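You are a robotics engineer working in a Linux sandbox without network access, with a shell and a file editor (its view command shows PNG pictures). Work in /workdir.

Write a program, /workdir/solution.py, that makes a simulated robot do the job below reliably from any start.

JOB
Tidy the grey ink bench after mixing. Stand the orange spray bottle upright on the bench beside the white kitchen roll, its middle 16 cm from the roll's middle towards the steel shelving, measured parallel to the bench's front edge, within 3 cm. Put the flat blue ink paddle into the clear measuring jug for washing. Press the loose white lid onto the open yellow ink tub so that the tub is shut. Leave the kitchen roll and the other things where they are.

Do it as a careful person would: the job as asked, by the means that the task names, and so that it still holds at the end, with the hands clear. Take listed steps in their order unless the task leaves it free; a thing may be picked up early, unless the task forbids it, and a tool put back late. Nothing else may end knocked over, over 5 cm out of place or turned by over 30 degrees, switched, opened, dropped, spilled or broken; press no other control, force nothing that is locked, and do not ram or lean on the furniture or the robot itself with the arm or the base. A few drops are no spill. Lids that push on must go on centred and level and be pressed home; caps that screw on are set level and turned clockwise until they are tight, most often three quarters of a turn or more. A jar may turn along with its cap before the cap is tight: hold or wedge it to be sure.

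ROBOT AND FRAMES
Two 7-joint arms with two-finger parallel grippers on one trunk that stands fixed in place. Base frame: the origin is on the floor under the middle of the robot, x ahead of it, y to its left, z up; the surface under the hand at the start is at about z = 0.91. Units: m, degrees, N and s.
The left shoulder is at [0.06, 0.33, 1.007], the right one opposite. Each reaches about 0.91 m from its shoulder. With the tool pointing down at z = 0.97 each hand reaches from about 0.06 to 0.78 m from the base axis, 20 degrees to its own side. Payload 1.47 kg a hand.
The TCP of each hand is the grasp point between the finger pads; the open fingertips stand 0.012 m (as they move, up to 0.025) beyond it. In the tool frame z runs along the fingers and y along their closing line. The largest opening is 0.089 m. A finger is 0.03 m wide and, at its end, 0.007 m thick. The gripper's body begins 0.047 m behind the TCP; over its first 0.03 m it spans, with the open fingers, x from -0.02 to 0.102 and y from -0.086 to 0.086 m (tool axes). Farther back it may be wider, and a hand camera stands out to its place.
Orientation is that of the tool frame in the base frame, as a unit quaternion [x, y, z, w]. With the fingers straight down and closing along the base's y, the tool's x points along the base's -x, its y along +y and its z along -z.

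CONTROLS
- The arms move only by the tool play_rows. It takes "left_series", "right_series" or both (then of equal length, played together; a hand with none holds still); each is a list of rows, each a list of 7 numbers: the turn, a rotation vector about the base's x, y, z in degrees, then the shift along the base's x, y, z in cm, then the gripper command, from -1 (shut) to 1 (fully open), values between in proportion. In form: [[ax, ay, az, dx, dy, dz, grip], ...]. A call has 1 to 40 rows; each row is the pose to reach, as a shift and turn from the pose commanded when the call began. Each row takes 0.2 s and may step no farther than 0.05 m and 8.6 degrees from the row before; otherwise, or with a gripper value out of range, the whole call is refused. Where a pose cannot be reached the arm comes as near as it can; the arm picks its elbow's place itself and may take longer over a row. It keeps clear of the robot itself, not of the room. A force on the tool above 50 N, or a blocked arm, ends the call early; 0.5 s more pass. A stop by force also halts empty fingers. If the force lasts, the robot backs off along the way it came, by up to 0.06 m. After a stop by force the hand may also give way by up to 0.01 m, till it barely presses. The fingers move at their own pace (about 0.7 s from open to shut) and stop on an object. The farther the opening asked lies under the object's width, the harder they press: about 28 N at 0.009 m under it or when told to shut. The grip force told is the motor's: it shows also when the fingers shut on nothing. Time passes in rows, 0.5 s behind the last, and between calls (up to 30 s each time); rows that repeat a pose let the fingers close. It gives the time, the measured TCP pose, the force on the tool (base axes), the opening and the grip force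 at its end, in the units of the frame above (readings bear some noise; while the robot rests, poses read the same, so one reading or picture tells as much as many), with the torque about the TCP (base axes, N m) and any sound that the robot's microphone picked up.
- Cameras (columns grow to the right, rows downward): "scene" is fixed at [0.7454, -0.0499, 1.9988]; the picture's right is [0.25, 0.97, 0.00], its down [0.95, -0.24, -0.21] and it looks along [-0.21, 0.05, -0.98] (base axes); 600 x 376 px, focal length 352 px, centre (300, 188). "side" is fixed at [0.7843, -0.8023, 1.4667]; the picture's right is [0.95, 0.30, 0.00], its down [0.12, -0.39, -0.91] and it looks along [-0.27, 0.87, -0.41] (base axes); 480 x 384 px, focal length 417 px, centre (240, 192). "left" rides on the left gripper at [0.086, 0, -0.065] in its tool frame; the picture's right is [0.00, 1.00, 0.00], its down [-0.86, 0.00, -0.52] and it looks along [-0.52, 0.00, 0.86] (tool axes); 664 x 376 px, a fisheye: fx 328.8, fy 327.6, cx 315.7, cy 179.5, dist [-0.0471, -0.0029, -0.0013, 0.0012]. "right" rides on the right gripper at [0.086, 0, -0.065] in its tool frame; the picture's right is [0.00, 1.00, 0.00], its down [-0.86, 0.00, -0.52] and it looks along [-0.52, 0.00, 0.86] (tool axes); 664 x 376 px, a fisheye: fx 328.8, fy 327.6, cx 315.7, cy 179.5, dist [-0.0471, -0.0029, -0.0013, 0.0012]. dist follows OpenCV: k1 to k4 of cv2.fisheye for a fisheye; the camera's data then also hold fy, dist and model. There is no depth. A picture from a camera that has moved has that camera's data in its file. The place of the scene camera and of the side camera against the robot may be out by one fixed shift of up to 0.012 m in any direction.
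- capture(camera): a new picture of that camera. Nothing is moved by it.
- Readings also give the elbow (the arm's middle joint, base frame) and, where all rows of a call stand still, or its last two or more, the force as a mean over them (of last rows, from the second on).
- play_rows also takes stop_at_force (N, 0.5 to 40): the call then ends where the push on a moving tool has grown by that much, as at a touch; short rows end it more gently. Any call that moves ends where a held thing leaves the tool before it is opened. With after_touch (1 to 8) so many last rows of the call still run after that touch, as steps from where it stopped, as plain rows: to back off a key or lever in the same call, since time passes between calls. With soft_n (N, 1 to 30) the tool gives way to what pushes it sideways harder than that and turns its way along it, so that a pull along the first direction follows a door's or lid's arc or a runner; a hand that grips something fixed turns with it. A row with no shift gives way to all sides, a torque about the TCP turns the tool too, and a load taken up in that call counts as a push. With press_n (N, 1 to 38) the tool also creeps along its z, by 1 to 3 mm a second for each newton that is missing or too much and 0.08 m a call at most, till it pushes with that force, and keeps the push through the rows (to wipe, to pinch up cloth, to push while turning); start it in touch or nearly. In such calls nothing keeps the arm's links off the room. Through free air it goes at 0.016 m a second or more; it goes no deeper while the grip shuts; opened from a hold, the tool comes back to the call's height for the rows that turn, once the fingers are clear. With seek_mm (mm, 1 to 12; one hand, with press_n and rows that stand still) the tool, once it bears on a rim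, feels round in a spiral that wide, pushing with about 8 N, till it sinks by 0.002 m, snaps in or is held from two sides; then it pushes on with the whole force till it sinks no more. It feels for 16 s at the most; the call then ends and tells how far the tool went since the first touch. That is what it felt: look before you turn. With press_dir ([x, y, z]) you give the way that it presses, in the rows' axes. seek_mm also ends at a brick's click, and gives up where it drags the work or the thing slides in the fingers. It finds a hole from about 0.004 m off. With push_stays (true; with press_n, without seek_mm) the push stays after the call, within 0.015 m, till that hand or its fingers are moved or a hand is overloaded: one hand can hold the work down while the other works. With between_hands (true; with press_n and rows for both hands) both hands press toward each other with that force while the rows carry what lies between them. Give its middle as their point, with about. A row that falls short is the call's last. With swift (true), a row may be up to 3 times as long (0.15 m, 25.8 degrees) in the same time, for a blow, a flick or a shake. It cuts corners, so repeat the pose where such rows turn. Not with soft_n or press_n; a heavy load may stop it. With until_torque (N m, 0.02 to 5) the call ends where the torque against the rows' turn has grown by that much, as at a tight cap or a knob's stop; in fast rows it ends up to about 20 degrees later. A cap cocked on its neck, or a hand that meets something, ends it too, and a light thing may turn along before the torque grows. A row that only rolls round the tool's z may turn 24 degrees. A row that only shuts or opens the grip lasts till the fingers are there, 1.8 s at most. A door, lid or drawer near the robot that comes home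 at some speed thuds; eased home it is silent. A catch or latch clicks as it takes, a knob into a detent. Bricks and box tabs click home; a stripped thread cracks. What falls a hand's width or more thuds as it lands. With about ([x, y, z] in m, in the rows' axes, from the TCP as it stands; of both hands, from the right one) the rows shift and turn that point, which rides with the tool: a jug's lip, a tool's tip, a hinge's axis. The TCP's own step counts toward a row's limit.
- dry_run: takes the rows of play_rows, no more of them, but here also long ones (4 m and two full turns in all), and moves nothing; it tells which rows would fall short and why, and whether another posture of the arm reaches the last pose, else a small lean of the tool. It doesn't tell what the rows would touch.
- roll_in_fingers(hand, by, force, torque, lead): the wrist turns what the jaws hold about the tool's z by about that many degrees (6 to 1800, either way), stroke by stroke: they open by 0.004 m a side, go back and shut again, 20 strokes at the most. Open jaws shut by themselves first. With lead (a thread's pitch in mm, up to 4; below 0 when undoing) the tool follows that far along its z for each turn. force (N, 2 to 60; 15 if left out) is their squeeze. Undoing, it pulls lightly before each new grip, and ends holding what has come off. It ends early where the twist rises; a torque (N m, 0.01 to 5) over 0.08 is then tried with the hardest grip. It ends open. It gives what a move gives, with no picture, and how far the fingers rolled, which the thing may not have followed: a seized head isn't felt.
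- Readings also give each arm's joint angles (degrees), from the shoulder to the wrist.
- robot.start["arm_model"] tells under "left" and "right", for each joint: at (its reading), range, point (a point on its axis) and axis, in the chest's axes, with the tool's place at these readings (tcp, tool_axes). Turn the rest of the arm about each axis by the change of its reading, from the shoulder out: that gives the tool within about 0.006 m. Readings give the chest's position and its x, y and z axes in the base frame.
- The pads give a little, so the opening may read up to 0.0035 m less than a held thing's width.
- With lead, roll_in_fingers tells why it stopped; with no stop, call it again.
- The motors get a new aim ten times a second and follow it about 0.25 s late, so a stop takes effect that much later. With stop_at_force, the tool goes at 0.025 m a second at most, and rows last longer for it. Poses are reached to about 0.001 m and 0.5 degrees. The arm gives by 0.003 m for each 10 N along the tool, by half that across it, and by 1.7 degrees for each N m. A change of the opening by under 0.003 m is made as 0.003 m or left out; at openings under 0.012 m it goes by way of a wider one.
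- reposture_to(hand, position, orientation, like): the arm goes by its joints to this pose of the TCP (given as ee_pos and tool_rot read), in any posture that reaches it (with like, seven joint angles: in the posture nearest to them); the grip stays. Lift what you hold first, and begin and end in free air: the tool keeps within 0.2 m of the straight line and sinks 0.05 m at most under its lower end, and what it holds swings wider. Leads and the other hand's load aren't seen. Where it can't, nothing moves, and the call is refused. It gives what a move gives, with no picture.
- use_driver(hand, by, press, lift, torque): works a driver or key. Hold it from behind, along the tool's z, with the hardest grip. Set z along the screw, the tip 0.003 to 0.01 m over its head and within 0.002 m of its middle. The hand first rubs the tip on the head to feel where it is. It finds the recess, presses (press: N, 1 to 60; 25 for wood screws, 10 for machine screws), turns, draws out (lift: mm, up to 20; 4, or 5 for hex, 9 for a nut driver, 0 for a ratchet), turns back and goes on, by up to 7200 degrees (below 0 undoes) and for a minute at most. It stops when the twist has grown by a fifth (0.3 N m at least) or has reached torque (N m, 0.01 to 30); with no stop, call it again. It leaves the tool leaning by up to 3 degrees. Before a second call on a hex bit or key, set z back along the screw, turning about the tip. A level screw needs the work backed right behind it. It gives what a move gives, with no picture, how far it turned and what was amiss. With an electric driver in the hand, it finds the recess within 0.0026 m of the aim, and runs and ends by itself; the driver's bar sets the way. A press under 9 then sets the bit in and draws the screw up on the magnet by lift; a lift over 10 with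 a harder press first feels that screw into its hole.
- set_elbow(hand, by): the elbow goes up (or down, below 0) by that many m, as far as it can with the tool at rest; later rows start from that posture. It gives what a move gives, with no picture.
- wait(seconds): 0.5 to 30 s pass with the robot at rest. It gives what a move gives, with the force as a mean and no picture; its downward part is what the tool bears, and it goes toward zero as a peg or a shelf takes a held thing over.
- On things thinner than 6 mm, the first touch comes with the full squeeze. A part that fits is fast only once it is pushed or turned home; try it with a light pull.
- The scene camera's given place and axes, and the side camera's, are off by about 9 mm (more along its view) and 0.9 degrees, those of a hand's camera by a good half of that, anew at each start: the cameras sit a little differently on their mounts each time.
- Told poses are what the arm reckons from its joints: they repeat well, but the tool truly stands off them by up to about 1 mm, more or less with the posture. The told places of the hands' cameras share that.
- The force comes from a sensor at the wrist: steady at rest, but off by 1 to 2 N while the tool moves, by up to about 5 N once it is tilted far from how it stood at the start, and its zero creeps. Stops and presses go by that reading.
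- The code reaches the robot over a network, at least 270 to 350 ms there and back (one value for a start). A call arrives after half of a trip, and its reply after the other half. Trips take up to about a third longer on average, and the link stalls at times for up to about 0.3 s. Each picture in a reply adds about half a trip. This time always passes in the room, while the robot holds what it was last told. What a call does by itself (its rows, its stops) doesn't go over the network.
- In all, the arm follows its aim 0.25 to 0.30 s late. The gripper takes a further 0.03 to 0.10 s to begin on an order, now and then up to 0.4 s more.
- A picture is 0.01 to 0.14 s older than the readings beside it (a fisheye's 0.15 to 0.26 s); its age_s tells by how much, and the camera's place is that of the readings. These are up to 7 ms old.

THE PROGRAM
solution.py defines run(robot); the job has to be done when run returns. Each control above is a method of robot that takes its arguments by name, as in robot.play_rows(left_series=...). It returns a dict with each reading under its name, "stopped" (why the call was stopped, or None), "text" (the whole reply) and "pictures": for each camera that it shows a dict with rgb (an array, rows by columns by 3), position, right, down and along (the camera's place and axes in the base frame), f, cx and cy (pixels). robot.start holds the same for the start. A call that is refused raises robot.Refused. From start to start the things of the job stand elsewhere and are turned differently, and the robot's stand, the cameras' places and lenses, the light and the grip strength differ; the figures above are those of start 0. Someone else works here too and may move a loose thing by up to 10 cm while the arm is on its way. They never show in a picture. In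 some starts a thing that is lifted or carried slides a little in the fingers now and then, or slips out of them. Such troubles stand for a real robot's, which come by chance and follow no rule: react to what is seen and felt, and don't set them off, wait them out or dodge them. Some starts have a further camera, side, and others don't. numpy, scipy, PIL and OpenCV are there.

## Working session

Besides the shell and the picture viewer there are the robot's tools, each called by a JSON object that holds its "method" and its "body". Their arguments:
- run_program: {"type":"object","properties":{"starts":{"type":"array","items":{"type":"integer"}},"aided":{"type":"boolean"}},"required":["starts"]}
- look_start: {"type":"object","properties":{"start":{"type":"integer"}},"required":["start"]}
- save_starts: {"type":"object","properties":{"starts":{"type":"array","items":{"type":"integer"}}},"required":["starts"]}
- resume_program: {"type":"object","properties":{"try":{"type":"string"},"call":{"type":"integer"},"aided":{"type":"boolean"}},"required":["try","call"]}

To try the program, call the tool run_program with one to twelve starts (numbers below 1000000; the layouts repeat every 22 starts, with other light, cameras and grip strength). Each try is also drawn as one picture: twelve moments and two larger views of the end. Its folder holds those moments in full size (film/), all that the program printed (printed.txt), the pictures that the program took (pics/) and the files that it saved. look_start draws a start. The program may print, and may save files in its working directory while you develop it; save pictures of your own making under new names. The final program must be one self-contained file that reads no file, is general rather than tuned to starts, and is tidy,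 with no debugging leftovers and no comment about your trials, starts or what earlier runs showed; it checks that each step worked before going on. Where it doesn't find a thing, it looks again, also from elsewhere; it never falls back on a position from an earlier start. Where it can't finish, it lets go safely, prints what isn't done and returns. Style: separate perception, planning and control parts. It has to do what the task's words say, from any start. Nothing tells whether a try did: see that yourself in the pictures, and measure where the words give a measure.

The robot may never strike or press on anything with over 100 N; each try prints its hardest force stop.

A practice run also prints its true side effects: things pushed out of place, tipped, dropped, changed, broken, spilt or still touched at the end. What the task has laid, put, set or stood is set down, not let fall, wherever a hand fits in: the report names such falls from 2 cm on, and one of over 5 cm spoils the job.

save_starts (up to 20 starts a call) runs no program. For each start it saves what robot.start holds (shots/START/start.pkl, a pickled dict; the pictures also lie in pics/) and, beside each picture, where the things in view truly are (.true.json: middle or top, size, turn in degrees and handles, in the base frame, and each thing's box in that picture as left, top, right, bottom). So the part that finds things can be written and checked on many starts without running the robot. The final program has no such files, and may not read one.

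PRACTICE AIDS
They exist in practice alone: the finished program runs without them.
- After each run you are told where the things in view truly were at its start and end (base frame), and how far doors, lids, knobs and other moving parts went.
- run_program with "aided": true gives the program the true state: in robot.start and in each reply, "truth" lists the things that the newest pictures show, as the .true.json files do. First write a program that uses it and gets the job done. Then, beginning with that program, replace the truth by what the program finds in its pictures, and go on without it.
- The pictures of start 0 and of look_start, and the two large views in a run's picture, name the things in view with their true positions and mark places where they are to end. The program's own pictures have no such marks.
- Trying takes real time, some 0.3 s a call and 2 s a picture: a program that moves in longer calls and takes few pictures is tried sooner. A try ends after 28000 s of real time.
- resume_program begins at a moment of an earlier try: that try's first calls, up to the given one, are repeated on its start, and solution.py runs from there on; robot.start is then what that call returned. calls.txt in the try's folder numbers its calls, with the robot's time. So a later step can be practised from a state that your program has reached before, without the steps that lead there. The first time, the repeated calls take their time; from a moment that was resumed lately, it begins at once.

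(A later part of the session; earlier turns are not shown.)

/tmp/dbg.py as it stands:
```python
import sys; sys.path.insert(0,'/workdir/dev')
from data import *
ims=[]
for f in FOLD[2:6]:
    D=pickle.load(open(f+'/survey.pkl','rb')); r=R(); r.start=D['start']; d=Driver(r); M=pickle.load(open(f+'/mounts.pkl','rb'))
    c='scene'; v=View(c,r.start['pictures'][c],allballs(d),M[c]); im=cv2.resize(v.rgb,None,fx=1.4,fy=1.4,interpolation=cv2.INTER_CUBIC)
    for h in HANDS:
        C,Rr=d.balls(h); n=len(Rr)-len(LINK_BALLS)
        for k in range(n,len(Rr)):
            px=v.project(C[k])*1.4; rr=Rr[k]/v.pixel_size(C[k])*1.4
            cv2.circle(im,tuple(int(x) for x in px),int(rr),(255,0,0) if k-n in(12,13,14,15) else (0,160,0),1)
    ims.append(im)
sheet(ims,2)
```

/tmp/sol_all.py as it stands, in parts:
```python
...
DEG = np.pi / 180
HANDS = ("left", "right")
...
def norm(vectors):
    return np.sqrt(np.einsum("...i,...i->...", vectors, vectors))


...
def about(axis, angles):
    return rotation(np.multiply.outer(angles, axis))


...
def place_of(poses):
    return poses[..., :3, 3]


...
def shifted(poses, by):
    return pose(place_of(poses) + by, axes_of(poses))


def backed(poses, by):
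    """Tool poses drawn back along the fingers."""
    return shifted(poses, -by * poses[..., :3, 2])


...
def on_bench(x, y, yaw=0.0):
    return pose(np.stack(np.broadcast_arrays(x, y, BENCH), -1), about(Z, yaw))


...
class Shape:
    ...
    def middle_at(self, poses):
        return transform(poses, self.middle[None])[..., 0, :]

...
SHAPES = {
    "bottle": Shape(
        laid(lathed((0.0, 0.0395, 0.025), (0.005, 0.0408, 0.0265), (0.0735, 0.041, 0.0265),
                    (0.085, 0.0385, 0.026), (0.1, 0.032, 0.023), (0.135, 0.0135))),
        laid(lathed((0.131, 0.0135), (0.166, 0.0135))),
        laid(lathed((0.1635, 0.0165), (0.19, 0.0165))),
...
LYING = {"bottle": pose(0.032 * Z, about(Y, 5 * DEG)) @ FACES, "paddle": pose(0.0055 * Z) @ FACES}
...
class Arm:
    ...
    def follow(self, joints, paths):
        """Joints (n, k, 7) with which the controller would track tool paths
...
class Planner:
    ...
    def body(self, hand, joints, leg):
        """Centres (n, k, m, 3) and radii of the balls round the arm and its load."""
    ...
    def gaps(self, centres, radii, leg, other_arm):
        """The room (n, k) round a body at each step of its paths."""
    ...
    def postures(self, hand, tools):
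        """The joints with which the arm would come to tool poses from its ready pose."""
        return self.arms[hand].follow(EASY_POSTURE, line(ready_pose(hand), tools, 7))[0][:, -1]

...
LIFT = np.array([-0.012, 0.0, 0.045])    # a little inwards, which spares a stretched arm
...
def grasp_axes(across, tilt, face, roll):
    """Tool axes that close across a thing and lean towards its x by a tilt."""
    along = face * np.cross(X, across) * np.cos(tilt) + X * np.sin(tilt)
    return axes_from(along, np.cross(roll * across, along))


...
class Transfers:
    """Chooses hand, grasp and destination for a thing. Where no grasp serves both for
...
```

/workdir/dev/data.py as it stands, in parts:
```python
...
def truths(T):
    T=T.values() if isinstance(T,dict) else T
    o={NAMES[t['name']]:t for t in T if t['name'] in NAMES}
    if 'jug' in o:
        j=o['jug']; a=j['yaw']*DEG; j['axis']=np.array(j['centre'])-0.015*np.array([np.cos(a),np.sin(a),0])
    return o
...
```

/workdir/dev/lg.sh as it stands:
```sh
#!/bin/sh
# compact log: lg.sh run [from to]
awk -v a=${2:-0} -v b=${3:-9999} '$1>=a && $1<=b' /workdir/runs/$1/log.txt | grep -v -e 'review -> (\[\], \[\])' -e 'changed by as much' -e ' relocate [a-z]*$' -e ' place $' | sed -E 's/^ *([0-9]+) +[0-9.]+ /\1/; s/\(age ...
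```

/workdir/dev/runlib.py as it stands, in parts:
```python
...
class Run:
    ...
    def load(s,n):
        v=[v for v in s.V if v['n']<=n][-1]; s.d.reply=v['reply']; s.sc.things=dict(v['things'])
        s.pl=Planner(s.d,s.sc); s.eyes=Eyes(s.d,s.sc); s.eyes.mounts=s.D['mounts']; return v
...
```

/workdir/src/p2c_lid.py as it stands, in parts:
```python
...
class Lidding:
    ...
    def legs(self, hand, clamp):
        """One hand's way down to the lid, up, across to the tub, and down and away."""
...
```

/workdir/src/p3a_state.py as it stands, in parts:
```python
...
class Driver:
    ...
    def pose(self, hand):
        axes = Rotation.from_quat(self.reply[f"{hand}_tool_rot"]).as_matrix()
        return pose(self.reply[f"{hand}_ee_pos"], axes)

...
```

```bash
cd /workdir/dev; for s in 12 13 15; do echo == $s; W=150 ./lg.sh 027_start$s | grep -v -e ' carry ' -e 'm bottle True' -e 'm paddle True' -e grip; done; grep -e hook -e 'm tub' ../runs/027_start14/log.txt | cut -c1-150; python runlib.py 3 027_start14:7,8,11,12,19,20
```

```text
== 12
0 tour 
20 find bottle err[1.5,1.2,0.2] paddle err[0.3,-0.2,-0.5] brush err[-2.8,1.1,0.0] tub err[-0.6,0.2,-0.5] roll err[0.4,-0.5,0.0] lid err[-0.1,-0.5,-0.2
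20 pick bottle
20  plan left c23.7 (.085 .000 .000) tilt20.0 cam+1 
25  review Review(moved=[],missing=[],unseen=[]) {bot: 0.89,pad: 0.91,bru: 0.67,tub: 0.82,rol: 0.79,lid: 0.88,jug: 0.34} 
34  seen bottle (.085 -.000 -.000) tilt20.0 cam+1 was (.085 -.000 -.001) tilt19.8 cam+1 cert 0.95 err[0.4,1.0,0.5] w.0790 tt 95 
39  review Review(moved=[],missing=[],unseen=[]) {pad: 0.9,bru: 0.62,tub: 0.83,rol: 0.79,lid: 0.85,jug: 0.35} 
39  seen bottle (.084 .000 -.001) tilt20.2 cam+1 was (.085 -.000 -.000) tilt20.0 cam+1 cert 0.96 err[1.2,0.5,0.0] w.0790 tt 94 
39  lower (.557 .351 .942) yaw-20 el-5
42   touch True dz 0.3 F[ 0.1  0.3 -4.8] [-1,12,1,112,5,41,-24] 
45   seen bottle (.084 -.000 -.001) tilt20.6 cam+1 was (.084 .000 -.001) tilt20.2 cam+1 cert 0.98 err[0.0,1.4,-0.8] w.0790 tt 94 
50  review Review(moved=[],missing=[],unseen=[]) {bot: 0.82} 
54  review Review(moved=[],missing=[],unseen=[]) {bot: 0.95} 
55 pick bottle
55  plan left c6.3 (.085 .000 .003) tilt-10.0 cam+1 
60  review Review(moved=[],missing=[],unseen=[roll]) {bot: 0.88,pad: 0.86,bru: 0.62,tub: 0.82,rol: None,lid: 0.86,jug: 0.36} 
69  seen bottle (.084 .000 .004) tilt-9.5 cam+1 was (.086 .001 .003) tilt-10.0 cam+1 cert 0.75 err[1.3,0.9,1.2] w.0790 tt 95 
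74  review Review(moved=[],missing=[],unseen=[]) {pad: 0.91,bru: 0.92,tub: 0.83,rol: 0.81,lid: 0.84,jug: 0.37} 
74  seen bottle (.084 -.001 .004) tilt-9.4 cam+1 was (.084 .000 .004) tilt-9.5 cam+1 cert 0.83 err[-0.4,-0.2,0.4] w.0790 tt 1 
74  lower (.610 .339 .910) yaw-105 el90
77   touch True dz 0.6 F[ 0.  -0.1 -3.3] [40,27,-19,104,-69,87,130] 
80   seen bottle (.085 -.001 .004) tilt-9.5 cam+1 was (.084 -.001 .004) tilt-9.4 cam+1 cert 0.86 err[-1.0,-0.5,0.2] w.0790 tt 0 
85  review Review(moved=[],missing=[],unseen=[]) {bot: 0.85} 
89  review Review(moved=[],missing=[],unseen=[]) {bot: 0.84} 
94 review Review(moved=[],missing=[],unseen=[]) {bot: 0.84,pad: 0.93,bru: 0.79,tub: 0.86,rol: 0.86,lid: 0.9,jug: 0.33} 
94 pick paddle
94  plan right c9.7 (-.089 -.000 .024) tilt15.0 cam+1 
100  review Review(moved=[],missing=[],unseen=[]) {bot: 0.82,pad: 0.98,bru: 0.73,tub: 0.65,rol: 0.86,lid: 0.91,jug: 0.36} 
109  seen paddle (-.088 .001 .026) tilt16.0 cam+1 was (-.089 .000 .024) tilt15.2 cam+1 cert 0.99 err[0.9,-0.1,-2.3] w.0220 tt 0 
115  review Review(moved=[],missing=[],unseen=[]) {bot: 0.83,bru: 0.79,tub: 0.8,rol: 0.86,lid: 0.89,jug: 0.22} 
115  seen paddle (-.089 .001 .023) tilt16.4 cam+1 was (-.088 .001 .026) tilt16.0 cam+1 cert 1.0 err[1.5,-0.1,0.5] w.0220 tt 62 
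115  lower (.585 -.120 1.028) yaw180 el-63
118   touch True dz -1.3 F[1.2 0.1 1.4] [46,-7,-20,118,-40,30,-129] 
123  review Review(moved=[],missing=[],unseen=[]) {pad: 0.99} 
127  review Review(moved=[paddle],missing=[],unseen=[]) {pad: 0.96} 
132 review Review(moved=[],missing=[],unseen=[]) {bot: 0.84,pad: 0.99,bru: 0.75,tub: 0.86,rol: 0.86,lid: 0.9,jug: 0.27} 
132 clamp (.500 .202 .910) yaw90 el0 (.374 -.038 .910) yaw135 el0 
132 bring 
133  bring SETBACK there is no free way for the left hand
135  review Review(moved=[],missing=[],unseen=[]) {lid: 0.85} 
139  review Review(moved=[],missing=[],unseen=[]) {lid: 0.92} 
139  m lid True 0.92 (.500 .202 .910) yaw0 el0 err[-0.1,-0.5,-0.2] 
140 clamp (.500 .202 .910) yaw90 el0 (.374 -.038 .910) yaw135 el0 
140 bring 
140  bring SETBACK there is no free way for the left hand
142  review Review(moved=[],missing=[],unseen=[]) {lid: 0.85} 
146  review Review(moved=[],missing=[],unseen=[]) {lid: 0.94} 
146  m lid True 0.94 (.500 .203 .910) yaw0 el0 err[0.2,0.5,-0.2] 
147 clamp (.485 .177 .910) yaw105 el0 (.374 -.038 .910) yaw105 el0 
147 slide 
153  review Review(moved=[],missing=[],unseen=[]) {bot: 0.91,pad: 1.0,bru: 0.87,tub: 0.83,rol: 0.81,lid: 0.87,jug: 0.32} 
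155  touch True dz -1.1 F[0.1 0.1 1.4] [15,-1,1,122,0,59,-14] 
156  press None [.4859 .1774 .9435] F[0.5 1.6 6.4] 
160  review Review(moved=[],missing=[],unseen=[]) {lid: 0.85} 
164  review Review(moved=[],missing=[],unseen=[]) {lid: 0.91} 
164  m lid True 0.91 (.486 .179 .910) yaw0 el0 err[-0.5,0.6,-0.2] 
165 clamp (.486 .179 .910) yaw105 el0 (.374 -.038 .910) yaw105 el0 
165 bring 
173  review Review(moved=[],missing=[],unseen=[]) {bot: 0.78,pad: 0.97,bru: 0.79,tub: 0.71,rol: 0.81,lid: 0.9,jug: 0.39} 
173  m lid True 0.9 (.487 .178 .910) yaw0 el0 err[-0.4,0.1,-0.2] 
177  m lid True 0.69 (.484 .178 .910) yaw0 el0 err[-2.8,-0.5,-0.2] 
183  deliver 
190   m tub True 0.8 (.375 -.039 .910) yaw0 el0 err[-0.2,-1.1,-0.5] 
196   hook True 1 calls 6 borne -0.9 (.376 -.046 1.013) yaw105 el0
204  review Review(moved=[],missing=[],unseen=[]) {lid: 0.81} 
208  review Review(moved=[],missing=[],unseen=[]) {lid: 0.84} 
208  m lid True 0.84 (.376 -.046 1.012) yaw105 el0 err[-0.2,-0.6,-0.1] 
209 press 
215  review Review(moved=[],missing=[],unseen=[]) {bot: 0.83,pad: 0.98,bru: 0.76,rol: 0.86,lid: 0.9,jug: 0.3} 
217  touch True dz 1.3 F[ 0.18 -0.05  0.39] [39,-10,3,115,0,75,-48] 
218     ! play_rows {'heard': 'snap'}
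218  press None [ .3774 -.0445  1.0451] F[-2.51 -2.95 18.11] 
222  review Review(moved=[],missing=[],unseen=[]) {lid: 0.81} 
226  review Review(moved=[],missing=[],unseen=[]) {lid: 0.86} 
226  m lid True 0.86 (.377 -.045 1.012) yaw105 el0 err[0.7,-0.6,0.7] 
231 review Review(moved=[],missing=[],unseen=[]) {bot: 0.85,pad: 0.99,bru: 0.79,rol: 0.86,lid: 0.88,jug: 0.27} 
235 review Review(moved=[],missing=[],unseen=[]) {bot: 0.84,pad: 0.99,bru: 0.79,rol: 0.86,lid: 0.88,jug: 0.27} 
235 END {'bottle': '(.610 .340 .910) yaw-105 el90','paddle': '(.581 -.120 1.020) yaw180 el-57','roll': '(.624 .499 .910) yaw0 el0','lid': '(.377 -.045
== 13
0 tour 
20 find bottle err[0.9,1.5,0.2] paddle err[-0.5,-0.2,-0.5] brush err[-3.0,1.1,0.0] tub err[0.4,-0.6,-0.5] roll err[-1.5,-0.5,0.0] lid err[-1.5,-0.3,-0
20 pick bottle
20  plan left c25.3 (.085 .000 .000) tilt25.0 cam+1 
25  review Review(moved=[],missing=[],unseen=[]) {bot: 0.92,pad: 0.96,bru: 0.77,tub: 0.81,rol: 0.82,lid: 0.85,jug: 0.29} 
34  seen bottle (.084 -.000 .002) tilt24.9 cam+1 was (.085 -.000 .001) tilt25.0 cam+1 cert 0.96 err[-0.6,1.1,0.6] w.0792 tt 95 
39  review Review(moved=[],missing=[],unseen=[]) {pad: 0.94,bru: 0.79,tub: 0.81,rol: 0.82,lid: 0.86,jug: 0.35} 
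39  seen bottle (.083 -.000 .001) tilt24.6 cam+1 was (.084 -.000 .002) tilt24.9 cam+1 cert 0.94 err[-1.6,0.4,-1.1] w.0792 tt 95 
39  lower (.671 .191 .942) yaw69 el-5
42   touch True dz -0.1 F[ 0.5 -0.8 -5.3] [28,35,-23,79,-7,64,82] 
45   seen bottle (.083 -.000 .000) tilt24.5 cam+1 was (.083 -.000 .001) tilt24.6 cam+1 cert 0.95 err[-1.7,1.5,-0.7] w.0792 tt 95 
50  review Review(moved=[],missing=[],unseen=[]) {bot: 0.88} 
54  review Review(moved=[],missing=[],unseen=[]) {bot: 0.97} 
55 pick bottle
55  plan left c7.3 (.085 .000 .003) tilt-15.0 cam+1 
60  review Review(moved=[],missing=[],unseen=[]) {bot: 0.94,pad: 0.94,bru: 0.69,tub: 0.79,rol: 0.73,lid: 0.86,jug: 0.34} 
69  seen bottle (.084 .000 .003) tilt-15.9 cam+1 was (.085 .001 .002) tilt-15.2 cam+1 cert 0.8 err[-2.1,-0.2,0.9] w.0792 tt 95 
74  review Review(moved=[],missing=[],unseen=[]) {pad: 0.94,bru: 0.78,tub: 0.77,rol: 0.82,lid: 0.85,jug: 0.36} 
74  seen bottle (.083 .000 .003) tilt-15.4 cam+1 was (.084 .000 .003) tilt-15.9 cam+1 cert 0.7 err[-2.6,-0.5,-0.2] w.0792 tt 0 
74  lower (.651 .377 .910) yaw-105 el90
77   touch True dz 0.3 F[ 1.1 -1.3 -4.7] [59,36,-52,104,-56,62,120] 
80   seen bottle (.083 .001 .003) tilt-15.6 cam+1 was (.083 .000 .003) tilt-15.4 cam+1 cert 0.69 err[-2.5,-0.5,-0.2] w.0792 tt 1 
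85  review Review(moved=[],missing=[],unseen=[]) {bot: 0.85} 
89  review Review(moved=[],missing=[],unseen=[]) {bot: 0.81} 
94 review Review(moved=[],missing=[],unseen=[]) {bot: 0.84,pad: 0.96,bru: 0.81,tub: 0.83,rol: 0.86,lid: 0.89,jug: 0.29} 
94 pick paddle
94  plan left c21.5 (-.013 .000 .024) tilt-15.0 cam+1 
100  review Review(moved=[],missing=[],unseen=[]) {bot: 0.8,pad: 0.97,bru: 0.8,tub: 0.81,rol: 0.82,lid: 0.91,jug: 0.3} 
109  seen paddle (-.014 .000 .024) tilt-14.3 cam+1 was (-.013 -.000 .024) tilt-15.1 cam+1 cert 1.0 err[-1.0,0.1,-0.8] w.0220 tt 0 
114  review Review(moved=[],missing=[],unseen=[]) {bot: 0.81,bru: 0.82,tub: 0.81,rol: 0.82,lid: 0.84,jug: 0.35} 
114  seen paddle (-.011 -.000 .026) tilt-14.3 cam+1 was (-.014 .000 .024) tilt-14.3 cam+1 cert 0.99 err[-0.6,-1.7,-2.2] w.0220 tt 1 
114  lower (.447 .408 .915) yaw93 el0
117   touch True dz -0.8 F[ 0.2  1.  -0.1] [-36,-11,18,132,19,63,66] 
122  review Review(moved=[],missing=[],unseen=[]) {pad: 0.93} 
126  review Review(moved=[],missing=[],unseen=[]) {pad: 0.93} 
127 pick paddle
127  plan right c8.8 (-.109 .000 .025) tilt25.0 cam-1 
133  review Review(moved=[],missing=[],unseen=[]) {bot: 0.77,pad: 0.91,bru: 0.91,tub: 0.64,rol: 0.86,lid: 0.68,jug: 0.35} 
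142  seen paddle (-.106 -.001 .024) tilt26.2 cam-1 was (-.110 -.001 .025) tilt24.7 cam-1 cert 0.93 err[-0.4,-1.3,-1.3] w.0220 tt 0 
144     joints off by 17 right [-30,14,24,88,90,66,-102] [-43,17,41,88,85,62,-102]
148  review Review(moved=[],missing=[],unseen=[]) {bot: 0.86,bru: 0.84,tub: 0.8,rol: 0.86,lid: 0.85,jug: 0.37} 
148  seen paddle (-.106 .001 .023) tilt26.2 cam-1 was (-.106 -.001 .024) tilt26.2 cam-1 cert 0.98 err[0.0,-1.1,1.0] w.0220 tt 116 
148  lower (.745 -.174 1.028) yaw60 el-63
151   touch True dz -2.5 F[0.  0.2 0.6] [-33,22,27,102,95,67,-125] 
156  review Review(moved=[],missing=[],unseen=[]) {pad: 0.89} 
160  review Review(moved=[],missing=[],unseen=[]) {pad: 0.8} 
165 review Review(moved=[],missing=[],unseen=[]) {bot: 0.85,pad: 0.88,bru: 0.8,tub: 0.84,rol: 0.86,lid: 0.89,jug: 0.26} 
165 clamp (.499 .153 .910) yaw120 el0 (.514 -.106 .910) yaw105 el0 
165 bring 
173  review Review(moved=[],missing=[],unseen=[]) {bot: 0.78,pad: 0.86,bru: 0.86,tub: 0.66,rol: 0.82,lid: 0.85,jug: 0.33} 
173  m lid True 0.85 (.499 .152 .910) yaw0 el0 err[-1.3,-0.8,-0.2] 
177  m lid True 0.69 (.499 .153 .910) yaw0 el0 err[-1.2,-0.5,-0.2] 
183  deliver 
190   m tub True 0.8 (.516 -.105 .910) yaw0 el0 err[1.5,-0.2,-0.5] 
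196   hook True 1 calls 6 borne -0.3 (.517 -.112 1.013) yaw105 el0
203  review Review(moved=[],missing=[],unseen=[]) {lid: 0.71} 
207  review Review(moved=[],missing=[],unseen=[]) {lid: 0.84} 
207  m lid True 0.84 (.515 -.110 1.013) yaw105 el0 err[-0.1,-0.9,0.4] 
208 press 
214  review Review(moved=[],missing=[],unseen=[]) {bot: 0.84,pad: 0.91,bru: 0.84,rol: 0.86,lid: 0.87,jug: 0.32} 
216  touch True dz -1.6 F[-0.47 -0.4   1.62] [33,5,-7,98,0,77,-34] 
217     ! play_rows {'heard': 'snap'}
217  press None [ .5159 -0.11    1.0445] F[-4.22 -2.14 17.9 ] 
221  review Review(moved=[],missing=[],unseen=[]) {lid: 0.71} 
225  review Review(moved=[],missing=[],unseen=[]) {lid: 0.82} 
225  m lid True 0.82 (.515 -.109 1.012) yaw105 el0 err[-1.3,-0.2,0.7] 
230 review Review(moved=[],missing=[],unseen=[]) {bot: 0.85,pad: 0.87,bru: 0.81,rol: 0.86,lid: 0.84,jug: 0.27} 
234 review Review(moved=[],missing=[],unseen=[]) {bot: 0.84,pad: 0.87,bru: 0.8,rol: 0.86,lid: 0.84,jug: 0.27} 
234 END {'bottle': '(.651 .378 .910) yaw-104 el90','paddle': '(.749 -.179 1.017) yaw59 el-61','roll': '(.655 .537 .910) yaw0 el0','lid': '(.515 -.109 
== 15
0 tour 
20 find bottle err[0.9,0.9,0.2] paddle err[-0.2,-0.6,-0.5] brush err[-3.0,-1.1,0.0] tub err[0.4,-1.3,-0.5] roll err[-1.0,-1.0,0.0] lid err[-1.2,-0.5,-
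20 pick bottle
20  plan left c24.8 (.085 .000 .000) tilt20.0 cam+1 
25  review Review(moved=[],missing=[lid],unseen=[roll]) {bot: 0.95,pad: 0.9,bru: 0.76,tub: 0.8,rol: None,lid: 0.33,jug: 0.4} 
34  seen bottle (.085 -.001 -.000) tilt19.5 cam+1 was (.085 -.001 .000) tilt20.2 cam+1 cert 0.98 err[-0.1,0.3,0.1] w.0792 tt 95 
40  review Review(moved=[],missing=[],unseen=[roll]) {pad: 0.9,bru: 0.8,tub: 0.81,rol: None,lid: 0.72,jug: 0.39} 
42   review Review(moved=[],missing=[],unseen=[roll]) {rol: None} 
42   review Review(moved=[],missing=[],unseen=[roll]) {rol: None} 
42   m roll None None (.639 .540 .910) yaw0 el0 err[-1.0,-1.0,0.0] 
42  seen bottle (.084 .000 .000) tilt20.1 cam+1 was (.085 -.001 -.000) tilt19.5 cam+1 cert 0.96 err[-0.5,-1.0,-0.2] w.0792 tt 96 
42  lower (.684 .311 .942) yaw154 el-5
45   touch True dz -0.2 F[-0.1  0.1 -4.8] [27,32,-34,84,8,82,147] 
48   seen bottle (.085 -.000 .001) tilt20.5 cam+1 was (.084 .000 .000) tilt20.1 cam+1 cert 0.94 err[-0.3,-1.9,-0.1] w.0792 tt 95 
53  review Review(moved=[],missing=[],unseen=[]) {bot: 0.87} 
57  review Review(moved=[],missing=[],unseen=[]) {bot: 0.94} 
58 pick bottle
58  plan left c6.3 (.085 .000 .003) tilt-30.0 cam-1 
63  review Review(moved=[],missing=[],unseen=[]) {bot: 0.93,pad: 0.87,bru: 0.74,tub: 0.8,rol: 0.57,lid: 0.63,jug: 0.4} 
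72  seen bottle (.084 .001 .004) tilt-29.0 cam-1 was (.085 .001 .002) tilt-29.8 cam-1 cert 0.85 err[-3.0,-2.0,0.4] w.0792 tt 95 
77  review Review(moved=[lid],missing=[],unseen=[roll]) {pad: 0.91,bru: 0.82,tub: 0.78,rol: None,lid: 0.37,jug: 0.4} 
79   review Review(moved=[],missing=[lid],unseen=[]) {lid: 0.5} 
83   review Review(moved=[],missing=[lid],unseen=[]) {lid: 0.35} 
83   find lid err[0.0,-0.6,-0.2] 
86   review Review(moved=[],missing=[],unseen=[roll]) {rol: None} 
86   review Review(moved=[],missing=[],unseen=[roll]) {rol: None} 
86   m roll None None (.639 .540 .910) yaw0 el0 err[-1.0,-1.0,0.0] 
86  seen bottle (.082 .001 .005) tilt-29.9 cam-1 was (.084 .001 .004) tilt-29.0 cam-1 cert 0.87 err[-3.8,-2.6,3.5] w.0792 tt 1 
86  lower (.636 .381 .910) yaw-105 el90
89   touch True dz 3.8 F[ 0.3  1.1 -3.2] [29,19,-18,104,-60,70,-63] 
92   seen bottle (.081 .001 .004) tilt-29.6 cam-1 was (.082 .001 .005) tilt-29.9 cam-1 cert 0.73 err[-3.3,-1.3,4.9] w.0792 tt 0 
97  review Review(moved=[],missing=[],unseen=[]) {bot: 0.92} 
101  review Review(moved=[],missing=[],unseen=[]) {bot: 0.81} 
106 review Review(moved=[],missing=[],unseen=[]) {bot: 0.86,pad: 0.95,bru: 0.79,tub: 0.83,rol: 0.79,jug: 0.37,lid: 0.63} 
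106 pick paddle
106  plan left c7.0 (-.082 -.000 .021) tilt0.0 cam-1 
112  review Review(moved=[],missing=[],unseen=[]) {bot: 0.84,pad: 0.93,bru: 0.67,tub: 0.8,rol: 0.57,jug: 0.36,lid: 0.67} 
121  seen paddle (-.082 -.001 .023) tilt1.4 cam-1 was (-.082 -.001 .022) tilt0.1 cam-1 cert 0.89 err[-0.3,1.8,-3.7] w.0220 tt 0 
126  review Review(moved=[],missing=[],unseen=[]) {bot: 0.95,bru: 0.72,tub: 0.76,rol: 0.56,jug: 0.38,lid: 0.51} 
126  seen paddle (-.082 -.002 .021) tilt1.2 cam-1 was (-.082 -.001 .023) tilt1.4 cam-1 cert 0.95 err[-1.5,-0.6,-0.9] w.0220 tt 62 
126  lower (.490 -.201 1.028) yaw105 el-63
129   touch False dz -3.2 F[ 0.1 -1.   0.7] [59,14,-11,99,74,26,-83] 
134  review Review(moved=[paddle],missing=[],unseen=[]) {pad: 0.82} 
138  review Review(moved=[],missing=[],unseen=[]) {pad: 0.91} 
143 review Review(moved=[],missing=[],unseen=[]) {bot: 0.87,pad: 0.89,bru: 0.78,tub: 0.84,rol: 0.79,jug: 0.33,lid: 0.63} 
143 clamp (.448 .260 .910) yaw75 el0 (.506 .079 .910) yaw75 el0 
143 slide 
149  review Review(moved=[],missing=[],unseen=[]) {bot: 0.9,pad: 0.86,bru: 0.81,tub: 0.8,rol: 0.57,jug: 0.35,lid: 0.69} 
151  touch True dz 0.0 F[ 0.4 -0.3  0.8] [14,-2,-1,123,0,59,-17] 
152  press None [.4491 0.26   .9438] F[ 1.4 -1.7  6.8] 
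156  review Review(moved=[],missing=[],unseen=[]) {lid: 0.56} 
160  review Review(moved=[],missing=[],unseen=[]) {lid: 0.82} 
160  m lid True 0.82 (.454 .258 .910) yaw0 el0 err[0.3,0.1,-0.2] 
161 clamp (.454 .258 .910) yaw75 el0 (.506 .079 .910) yaw75 el0 
161 bring 
170  review Review(moved=[],missing=[],unseen=[]) {bot: 0.94,pad: 0.82,bru: 0.75,tub: 0.75,rol: 0.57,jug: 0.36,lid: 0.78} 
170  m lid True 0.78 (.453 .257 .910) yaw0 el0 err[-0.8,-0.5,-0.2] 
174  m lid True 0.68 (.455 .258 .910) yaw0 el0 err[1.0,-0.4,-0.2] 
179  deliver 
186   m tub True 0.8 (.507 .080 .910) yaw0 el0 err[0.8,-0.0,-0.5] 
192   hook True 1 calls 6 borne -0.4 (.505 .074 1.014) yaw75 el-0
200  review Review(moved=[],missing=[],unseen=[]) {lid: 0.72} 
204  review Review(moved=[],missing=[],unseen=[]) {lid: 0.86} 
204  m lid True 0.86 (.502 .072 1.012) yaw75 el-0 err[-1.0,-1.1,-0.2] 
205 press 
211  review Review(moved=[],missing=[],unseen=[]) {bot: 0.91,pad: 0.85,bru: 0.7,rol: 0.57,jug: 0.33,lid: 0.88} 
213  touch True dz 0.0 F[ 0.47 -0.09  0.59] [28,6,2,96,0,77,-30] 
214     ! play_rows {'heard': 'snap'}
214  press None [.503  .0708 1.0452] F[-2.74  1.88 17.05] 
218  review Review(moved=[],missing=[],unseen=[]) {lid: 0.7} 
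222  review Review(moved=[],missing=[],unseen=[]) {lid: 0.8} 
222  m lid True 0.8 (.503 .072 1.012) yaw75 el-0 err[-1.2,-0.3,0.7] 
227 review Review(moved=[],missing=[],unseen=[]) {bot: 0.87,pad: 0.89,bru: 0.8,rol: 0.79,jug: 0.33,lid: 0.84} 
231 review Review(moved=[],missing=[],unseen=[]) {bot: 0.87,pad: 0.89,bru: 0.8,rol: 0.79,jug: 0.33,lid: 0.84} 
231 END {'bottle': '(.636 .383 .910) yaw-102 el90','paddle': '(.490 -.201 1.016) yaw105 el-56','roll': '(.639 .540 .910) yaw0 el0','lid': '(.503 .072 
196  599.8    hook True 1 calls 10 borne 1.0 (0.333 -0.065 1.013) yaw75 el-0
```

View /workdir/dev/a.png

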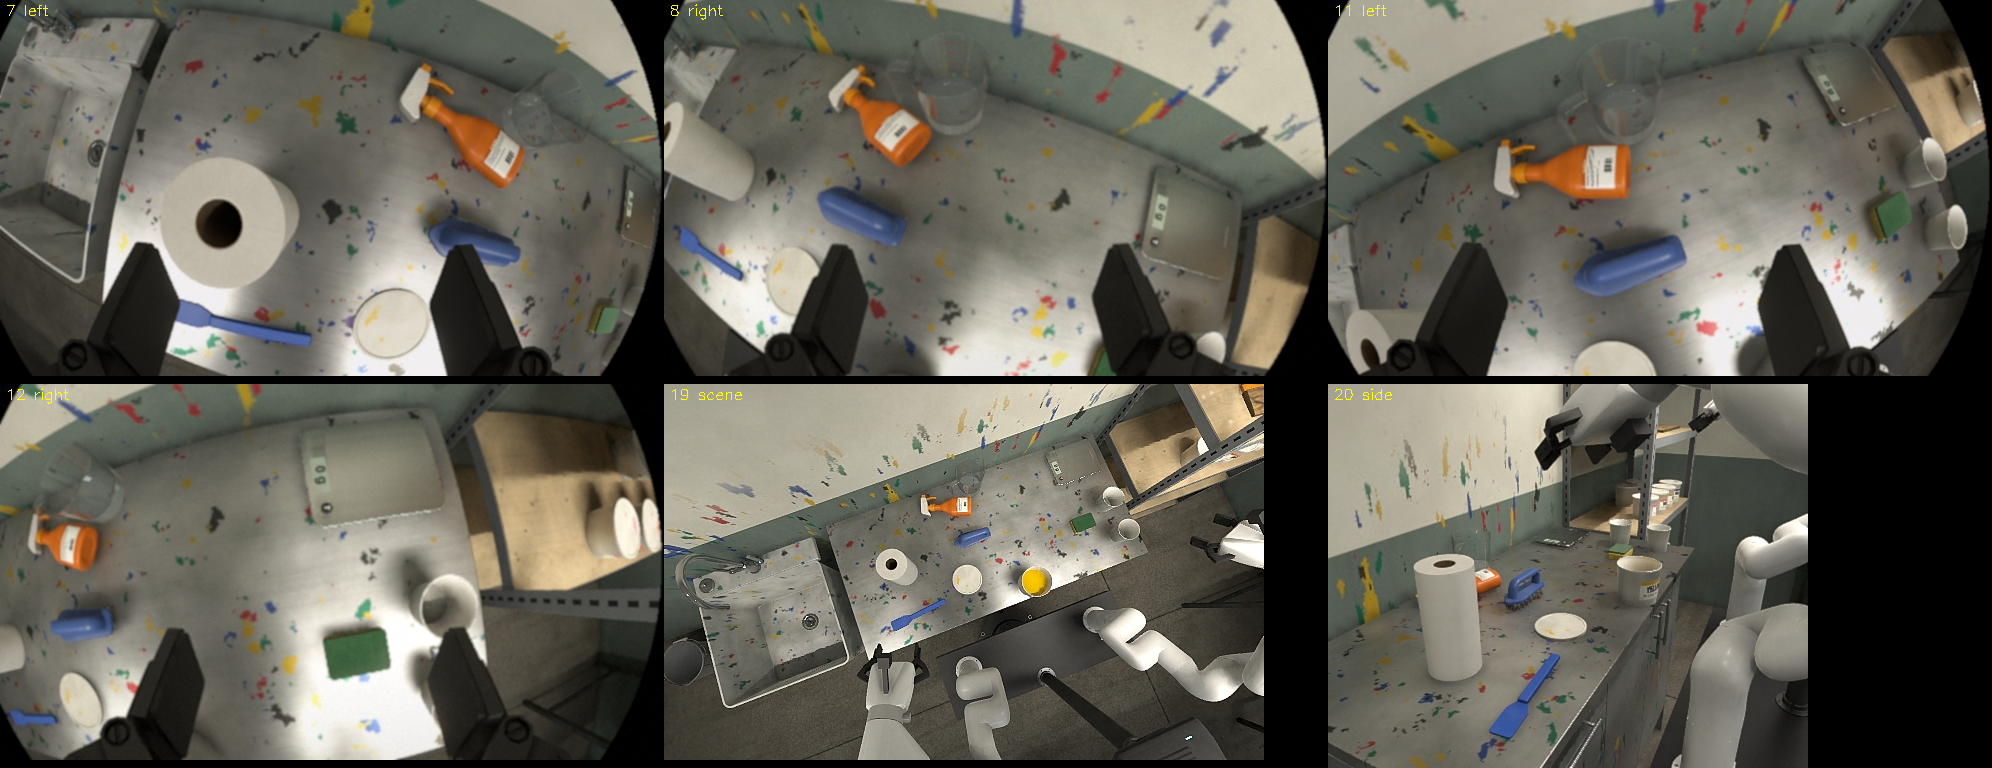

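```bash
cd /workdir/dev; cat far.py dbg.py plan.py; ls ../shots 2>/dev/null | tr '\n' ' '; python dbg.py bottle 027_start14:20
```

```text
from runlib import *
name='bottle'
for run,n,hands in (('015_start9',22,['left']),('015_start9',90,['left']),('015_start4',22,['left'])):
  r=Run(run); r.load(n); T=Transfers(r.pl); W=r.sc.things[name]; print(run,n,place_of(W),W[:3,0],place_of(r.sc.things['brush']))
  for hand in hands:
   for face,roll in itertools.product((-1,1),(-1,1)):
    for x,dep in ((.07,0),(.078,0),(.085,0),(.085,-.005)):
      out=[]
      for tilt in np.arange(20,51,5):
        g=pose(x*X+face*Z*dep,grasp_axes(Y,tilt*DEG,face,roll)); tool=W@g
        if tool[2,2]>0.3 or tool[2,0]<0: break
        wr=norm(place_of(backed(tool,.247))-r.d.arms[hand].shoulder)
        j=r.pl.postures(hand,tool[None]); o='%d:%.2f'%(tilt,wr)
        for leg in T.legs(name,tool[None],np.array([LIFT])):
            q,miss=r.d.arms[hand].follow(j,leg.paths); c,rad=r.pl.body(hand,q,leg); gap=r.pl.gaps(c,rad,leg,None)
            o+='/%s%.0f,%.0f'%('!' if miss.max()>.002 else '',q[0,:,3].min()/DEG,gap.min()*1e3)
        out.append(o)
      if out: print(' ',hand,x,dep,' '.join(out))
from runlib import *
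def dbg(run,n,name,reps=2):
  r=Run(run); r.load(n); T=Transfers(r.pl)
  from plan import fake,gdesc,pdesc
  for h in HANDS: fake(r.d,h,r.pl.route(h,aside_pose(h),homing=1).path)
  print(run,n,pdesc(r.sc.things[name]))
  for k in range(reps):
    t=time.time(); D=T.destinations(name); print(' goals',len(D[0].poses),'spots',len(D[1].poses),np.round(D[1].costs[:30:6],1),'t%.0f'%(time.time()-t))
    P=T.picks(name,D); print(' picks',len(P),'t%.0f'%(time.time()-t))
    for hand,g,c in P[:8]:
        o='   %s %s c%.1f'%(hand,gdesc(g),c)
        try:
            way,lifted=T.way_to_pick(hand,name,g); o+=' pick %.1f'%way.cost
            v=T.visits(hand,name,options(g),D[1])[0]; o+=' ok spots %d'%np.sum(v<BLOCKED)
            w,Q=T.way_to_place(hand,name,g,D,lifted); o+=' place %.1f %s'%(w.cost,pdesc(Q))
        except Setback as e: o+=' X '+str(e)[:20]
        print(o)
if __name__=='__main__':
  for a in sys.argv[2:]:
    r,n=a.split(':'); dbg(r,int(n),sys.argv[1])
from data import *
def setup(f):
    D=pickle.load(open(f+'/survey.pkl','rb')); r=R(); r.start=D['start']; d=Driver(r); sc=Scene(); sc.__dict__=pickle.load(open(f+'/scene.pkl','rb'))
    d.reply=dict(D['log'][0][3]); pl=Planner(d,sc)
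    for h in HANDS: fake(d,h,line(d.pose(h),aside_pose(h),8))
    return d,sc,pl
def fake(d,h,path):
    q=d.arms[h].follow(d.joints(h),path[None])[0][0,-1]
    d.reply[h+'_joint angles']=q/DEG; d.reply[h+'_ee_pos']=place_of(path[-1]); d.reply[h+'_tool_rot']=Rotation.from_matrix(axes_of(path[-1])).as_quat()
def gdesc(g): return 'x%.3f z%.3f tilt%.0f cam%+d'%(g[0,3],g[2,3],np.arcsin(g[0,2])/DEG,np.sign(g[0,0]))
def pdesc(p): return '(%.2f %.2f %.2f) yaw%.0f el%.0f'%(*place_of(p),np.arctan2(p[1,0],p[0,0])/DEG,np.arcsin(np.clip(p[2,0],-1,1))/DEG)
if __name__=='__main__':
  for f in [FOLD[int(a)] for a in sys.argv[1:]] or FOLD[:11]:
    d,sc,pl=setup(f); tr=Transfers(pl)
    for name in('bottle','paddle'):
        for k in range(3):
            t=time.time()
            try:
                P=tr.plan(name); h,g=P.hand,P.grasp
                fake(d,h,P.path); T=sc.things[name]@g; leg=Leg(None,APPROACH_OPENING[name],(name,),low=True)
                fake(d,h,line(d.pose(h),T)); room=pl.room_at(h,pl.stance(h),leg); fake(d,h,line(T,shifted(T,lift_for(name,sc))))
                w,Q=tr.way_to_place(h,name,g,P.destinations); fake(d,h,w.path); fake(d,h,line(d.pose(h),Q@g)); room2=pl.room_at(h,pl.stance(h),leg); q=d.joints(h)
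                fake(d,h,line(d.pose(h),backed(Q@g,BACK_OFF))); sc.things[name]=Q
                fake(d,h,pl.route(h,aside_pose(h),homing=1).path)
            except Setback as e: print(f[-3:],name,e); break
            print(f[-3:],name,h,'c%.1f w%.1f'%(P.cost,w.cost),gdesc(g),'room %.0f'%(room*1e3),'->',pdesc(Q),'room %.0f'%(room2*1e3),np.round(q/DEG).astype(int),np.round(d.joints(h)/DEG).astype(int),'t%.1f'%(time.time()-t))
            if abs(Q[2,0])>0.5: break
    pickle.dump(sc.__dict__,open(f+'/scene2.pkl','wb'))
0 1 10 11 12 13 14 15 16 17 18 19 2 20 21 22 23 24 25 26 27 28 29 3 30 31 32 33 34 35 36 37 38 39 4 5 6 7 8 9 Traceback (most recent call last):
  File "/workdir/dev/dbg.py", line 20, in <module>
    r,n=a.split(':'); dbg(r,int(n),sys.argv[1])
                      ~~~^^^^^^^^^^^^^^^^^^^^^^
  File "/workdir/dev/dbg.py", line 6, in dbg
    print(run,n,pdesc(r.sc.things[name]))
                      ~~~~~~~~~~~^^^^^^
KeyError: 'bottle'
```

```bash
cd /workdir/dev; cat > t4.py <<'E'
from runlib import *
for name in ('027_start14','027_start12','022_start4','022_start16'):
    r=Run(name); v=[v for v in r.V if v['n']>20][0]
    for n in('bottle','paddle','brush','jug'):
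        W=v['things'][n]; t=v['truth'][n]
        print(name,n,t[0],t[1:3],'mid',SHAPES[n].middle_at(W),'yaw%.0f'%(np.arctan2(W[1,0],W[0,0])/DEG),'zup%.2f'%W[2,2])
    print(r.D['room'])
import json
for s in range(22):
    T={}
    for f in glob.glob(f'/workdir/shots/{s}/pics/*.true.json'):
        J=json.load(open(f)); J=J if isinstance(J,list) else J.get('things',J)
        T.update(truths(J))
    print(s,' '.join('%s(%.2f %.2f %d%s)'%(n[:3],*T[n]['centre'][:2],T[n]['yaw'],' t%d'%T[n]['tilt'] if n=='bottle' else '') if n in T and 'centre' in T[n] else n+'?' for n in('bottle','brush','jug','paddle','tub','lid','roll')))
E
python t4.py
```

```text
027_start14 bottle [0.79  0.165 0.932] (159.0, 95) mid [0.7887 0.1649 0.9322] yaw69 zup-1.00
027_start14 paddle [0.386 0.438 0.916] (96.0, 0) mid [0.3871 0.4357 0.9155] yaw96 zup1.00
027_start14 brush [0.609 0.111 0.952] (89.0, 0) mid [0.6074 0.1088 0.952 ] yaw86 zup1.00
027_start14 jug [0.8409 0.0365 0.982 ] (105.0, 0) mid [0.8367 0.0487 0.9825] yaw106 zup1.00
(np.float64(0.2790000000000001), np.float64(0.8940000000000006), np.float64(-0.5969999999999999))
027_start12 bottle [0.817 0.143 0.932] (91.0, 95) mid [0.8185 0.1442 0.9322] yaw1 zup-1.00
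027_start12 paddle [0.385 0.213 0.916] (90.0, 0) mid [0.3853 0.2128 0.9155] yaw90 zup1.00
027_start12 brush [0.659 0.119 0.952] (89.0, 0) mid [0.6562 0.1201 0.952 ] yaw86 zup1.00
027_start12 jug [ 0.555  -0.1212  0.982 ] (-3.0, 0) mid [ 0.5695 -0.1215  0.9825] yaw-4 zup1.00
(np.float64(0.3270000000000001), np.float64(0.9450000000000007), np.float64(-0.5459999999999998))
022_start4 bottle [0.726 0.045 1.003] (56.0, 57) mid [0.7262 0.045  1.0032] yaw-5 zup-0.61
022_start4 paddle [0.285 0.131 0.916] (90.0, 0) mid [0.284  0.1299 0.9155] yaw90 zup1.00
022_start4 brush [0.554 0.037 0.952] (92.0, 0) mid [0.5499 0.0378 0.952 ] yaw91 zup1.00
022_start4 jug [ 0.7437 -0.0259  0.982 ] (-156.0, 0) mid [ 0.7279 -0.033   0.9825] yaw-156 zup1.00
(np.float64(0.22800000000000004), np.float64(0.8430000000000006), np.float64(-0.5969999999999999))
022_start16 bottle [0.867 0.11  0.932] (91.0, 95) mid [0.8691 0.1119 0.9322] yaw1 zup-1.00
022_start16 paddle [0.514 0.382 0.916] (63.0, 0) mid [0.514  0.3818 0.9155] yaw63 zup1.00
022_start16 brush [0.709 0.087 0.952] (89.0, 0) mid [0.7064 0.0873 0.952 ] yaw86 zup1.00
022_start16 jug [ 0.8439 -0.1671  0.982 ] (70.0, 0) mid [ 0.8497 -0.1527  0.9825] yaw70 zup1.00
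(np.float64(0.37800000000000017), np.float64(0.9960000000000007), np.float64(-0.5459999999999998))
0 bot(0.83 -0.00 105 t95) bru(0.64 -0.01 89) jug(0.72 -0.24 179) pad(0.36 0.08 90) tub(0.39 -0.14 -159) lid(0.48 0.07 90) rol(0.65 0.39 90)
1 bot(0.87 0.13 91 t95) brush? jug(0.89 -0.12 -101) pad(0.43 0.20 90) tub(0.50 -0.16 -59) lid(0.55 0.19 90) roll?
2 bot(0.77 0.21 91 t95) brush? jug(0.54 -0.08 -50) pad(0.34 0.28 90) tub(0.36 -0.08 89) lid(0.45 0.28 90) roll?
3 bot(0.82 0.13 91 t95) brush? jug(0.62 -0.20 168) pad(0.39 0.20 90) tub(0.53 0.04 -92) lid(0.50 0.19 90) roll?
4 bot(0.73 0.04 56 t57) bru(0.55 0.04 92) jug(0.73 -0.03 -156) pad(0.28 0.13 90) tub(0.41 -0.12 -25) lid(0.40 0.12 90) rol(0.53 0.40 90)
5 bot(0.77 0.16 91 t95) brush? jug(0.63 -0.10 -70) pad(0.34 0.25 95) tub(0.39 -0.09 -125) lid(0.45 0.22 90) roll?
6 bot(0.77 0.12 91 t95) brush? jug(0.57 -0.10 97) pad(0.34 0.19 90) tub(0.37 -0.09 86) lid(0.45 0.18 90) roll?
7 bot(0.77 0.02 91 t95) brush? jug(0.82 -0.27 136) pad(0.34 0.09 90) tub(0.41 -0.22 172) lid(0.45 0.08 90) roll?
8 bot(0.77 0.14 91 t95) brush? jug(0.82 -0.02 -34) pad(0.33 0.27 83) tub(0.36 -0.02 56) lid(0.45 0.20 90) roll?
9 bot(0.87 0.08 91 t95) brush? jug(0.71 -0.19 -42) pad(0.52 0.36 -81) tub(0.48 -0.14 -15) lid(0.55 0.14 90) roll?
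10 bot(0.82 -0.05 81 t95) brush? jug(0.82 -0.18 60) pad(0.37 0.24 -77) tub(0.47 -0.11 90) lid(0.50 0.02 90) roll?
11 bot(0.82 0.07 91 t95) brush? jug(0.84 -0.22 -122) pad(0.36 0.20 83) tub(0.44 -0.07 27) lid(0.50 0.13 90) roll?
12 bot(0.82 0.14 91 t95) brush? jug(0.57 -0.12 -3) pad(0.39 0.21 90) tub(0.38 -0.04 175) lid(0.50 0.20 90) roll?
13 bot(0.82 0.09 91 t95) brush? jug(0.76 -0.13 88) pad(0.48 0.35 -179) tub(0.51 -0.10 -113) lid(0.50 0.15 90) roll?
14 bot(0.79 0.17 159 t95) bru(0.61 0.11 89) jug(0.84 0.05 105) pad(0.39 0.44 96) tub(0.34 -0.06 -107) lid(0.45 0.19 90) rol(0.57 0.44 90)
15 bot(0.82 0.17 91 t95) brush? jug(0.48 -0.16 105) pad(0.39 0.24 90) tub(0.51 0.08 170) lid(0.50 0.23 90) roll?
16 bot(0.87 0.11 91 t95) brush? jug(0.85 -0.15 70) pad(0.51 0.38 63) tub(0.53 -0.15 33) lid? roll?
17 bot(0.77 0.13 91 t95) bru(0.61 0.11 89) jug(0.77 -0.20 -81) pad(0.34 0.20 90) tub(0.33 -0.14 94) lid(0.45 0.19 90) roll?
18 bot(0.87 0.11 91 t95) brush? jug(0.83 -0.13 -82) pad(0.41 0.31 -81) tub(0.48 -0.07 31) lid(0.55 0.17 90) roll?
19 bot(0.82 0.28 -70 t95) bru(0.56 0.09 128) jug(0.81 0.02 -96) pad(0.47 0.40 58) tub(0.39 -0.01 25) lid(0.42 0.20 82) roll?
20 bot(0.82 0.11 91 t95) brush? jug(0.83 -0.09 -151) pad(0.39 0.18 90) tub(0.50 -0.09 0) lid? roll?
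21 bot(0.77 0.21 91 t95) bru(0.61 0.19 89) jug(0.46 -0.11 -8) pad(0.31 0.29 89) tub(0.47 0.12 102) lid(0.45 0.27 90) roll?
```

```bash
cd /workdir/dev; cat > far2.py <<'E'
from runlib import *
def lying(x,y,heading,face=1):
    W=on_bench(0,0,heading*DEG)@LYING['bottle'][face]; m=SHAPES['bottle'].middle_at(W)
    return shifted(W,(np.array([x,y,0])-m)*(1,1,0))
def scene19():
    r=Run('027_start14'); r.load(22); t=r.sc.things
    t['bottle']=lying(.82,.28,-160); t['brush']=on_bench(.56,.09,128*DEG); t['jug']=on_bench(.812,.035,-96*DEG)
    t['paddle']=on_bench(.47,.40,58*DEG)@LYING['paddle'][0]; t['tub']=on_bench(.39,-.01); t['lid']=on_bench(.42,.20); t['roll']=on_bench(.62,.50)
    return r
if __name__=='__main__':
  r14=Run('027_start14'); r14.load(22)
  for r in (r14,scene19()):
   name='bottle'; T=Transfers(r.pl); W=r.sc.things[name]; print(place_of(W),W[:3,0])
   for hand in HANDS:
    for roll in (-1,1):
     for lean in (0,-10,10,-18,18,-25,25):
      out=[]
      for tilt in np.arange(-40,51,10):
        g=pose(.085*X)@pose(axes=about(X,lean*DEG))@pose(-0.003*Z*(lean!=0),grasp_axes(Y,tilt*DEG,1,roll)); tool=W@g
        assert tool[2,2]<0
        wr=norm(place_of(backed(tool,.247))-r.d.arms[hand].shoulder)
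        if wr>.74: continue
        j=r.pl.postures(hand,tool[None]); o='%d:%.2f'%(tilt,wr)
        for leg in T.legs(name,tool[None],np.array([LIFT]))[1:]:
            q,miss=r.d.arms[hand].follow(j,leg.paths); c,rad=r.pl.body(hand,q,leg); gap=r.pl.gaps(c,rad,leg,None)
            o+='/%s%.0f,%.0f'%('!' if miss.max()>.002 else '',q[0,:,3].min()/DEG,gap.min()*1e3)
        out.append(o)
      if out: print(' ',hand,roll,lean,' '.join(out))
E
python far2.py; python - <<'E'
import json,glob
for s in (14,36,4,26,0,22,10,32):
    for f in glob.glob(f'/workdir/shots/{s}/pics/*scene*.true.json'):
        J=json.load(open(f)); J=J if isinstance(J,list) else J.get('things',J)
        print(s,[(t['centre'],t['yaw']) for t in J if t['name']=='small spray bottle'])
E
```

```text
[0.742  0.0628 0.942 ] [ 0.3589  0.9293 -0.0872]
  left -1 -10 -20:0.73/!1,-12 -10:0.72/22,-18 0:0.72/37,-24 10:0.71/42,-27 20:0.71/44,-27 30:0.71/44,-21 40:0.71/41,-18 50:0.72/35,-24
  left -1 -18 -40:0.73/!18,-15 -30:0.71/42,-15 -20:0.70/53,-17 -10:0.69/59,-18 0:0.68/63,-20 10:0.68/65,-26 20:0.68/65,-24 30:0.68/63,-19 40:0.69/59,-17 50:0.70/53,-17
  left -1 -25 -40:0.70/47,-11 -30:0.69/59,-13 -20:0.67/66,-14 -10:0.66/72,-16 0:0.65/76,-17 10:0.65/78,-22 20:0.65/77,-20 30:0.66/73,-17 40:0.66/69,-16 50:0.68/63,-16
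  left 1 -10 -20:0.73/!3,-12 -10:0.72/22,-18 0:0.72/37,-24 10:0.71/41,-27 20:0.71/43,-27 30:0.71/42,-21 40:0.71/40,-18 50:0.72/34,-24
  left 1 -18 -40:0.73/!14,-21 -30:0.71/44,-15 -20:0.70/54,-17 -10:0.69/60,-18 0:0.68/64,-20 10:0.68/65,-26 20:0.68/64,-24 30:0.68/62,-19 40:0.69/58,-17 50:0.70/53,-17
  left 1 -25 -40:0.70/48,-20 -30:0.69/60,-13 -20:0.67/68,-14 -10:0.66/74,-16 0:0.65/77,-17 10:0.65/77,-22 20:0.65/75,-20 30:0.66/72,-17 40:0.66/68,-16 50:0.68/62,-16
  right -1 0 50:0.73/!18,-29
  right -1 -10 40:0.73/!2,-18 50:0.71/38,-24
  right -1 -18 40:0.72/12,-17 50:0.69/50,-17
  right -1 -25 30:0.73/!2,-25 40:0.70/43,-16 50:0.68/56,-16
  right 1 0 50:0.73/!6,-29
  right 1 -10 40:0.73/!1,-17 50:0.71/38,-24
  right 1 -18 40:0.72/23,-17 50:0.69/49,-17
  right 1 -25 30:0.73/!2,-22 40:0.70/44,-16 50:0.68/56,-16
[0.9276 0.312  0.942 ] [-0.9361 -0.3407 -0.0872]
  left -1 0 -40:0.64/73,12 -30:0.67/64,-7 -20:0.71/44,-26
  left -1 -10 -40:0.66/68,5 -30:0.69/55,-14 -20:0.73/!26,-23
  left -1 10 -40:0.63/79,14 -30:0.66/72,-0 -20:0.69/57,-19 -10:0.73/!2,-28
  left -1 -18 -40:0.67/62,-5 -30:0.71/45,-20
  left -1 18 -40:0.61/83,-5 -30:0.65/77,-4 -20:0.68/63,-15 -10:0.72/35,-33
  left -1 -25 -40:0.68/57,-10 -30:0.72/31,-25
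  left -1 25 -40:0.60/87,-10 -30:0.64/79,-9 -20:0.67/67,-11 -10:0.71/45,-29
  left 1 0 -40:0.64/75,-10 -30:0.67/65,11 -20:0.71/45,13
  left 1 -10 -40:0.66/69,-7 -30:0.69/56,12 -20:0.73/!2,21
  left 1 10 -40:0.63/81,-7 -30:0.66/72,13 -20:0.69/57,14 -10:0.73/!5,20
  left 1 -18 -40:0.67/64,-7 -30:0.71/46,-4
  left 1 18 -40:0.61/85,-7 -30:0.65/76,-4 -20:0.68/62,-3 -10:0.72/34,-2
  left 1 -25 -40:0.68/57,-10 -30:0.72/32,-9
  left 1 25 -40:0.60/86,-10 -30:0.64/77,-9 -20:0.67/66,-8 -10:0.71/44,-7
14 [([0.79, 0.165, 0.932], 159.0)]
36 [([0.79, 0.165, 0.932], 159.0)]
4 [([0.726, 0.045, 1.003], 56.0)]
26 [([0.726, 0.045, 1.003], 56.0)]
0 [([0.826, -0.002, 0.932], 105.0)]
22 [([0.826, -0.002, 0.932], 105.0)]
10 [([0.816, -0.053, 0.932], 81.0)]
32 [([0.816, -0.053, 0.932], 81.0)]
```

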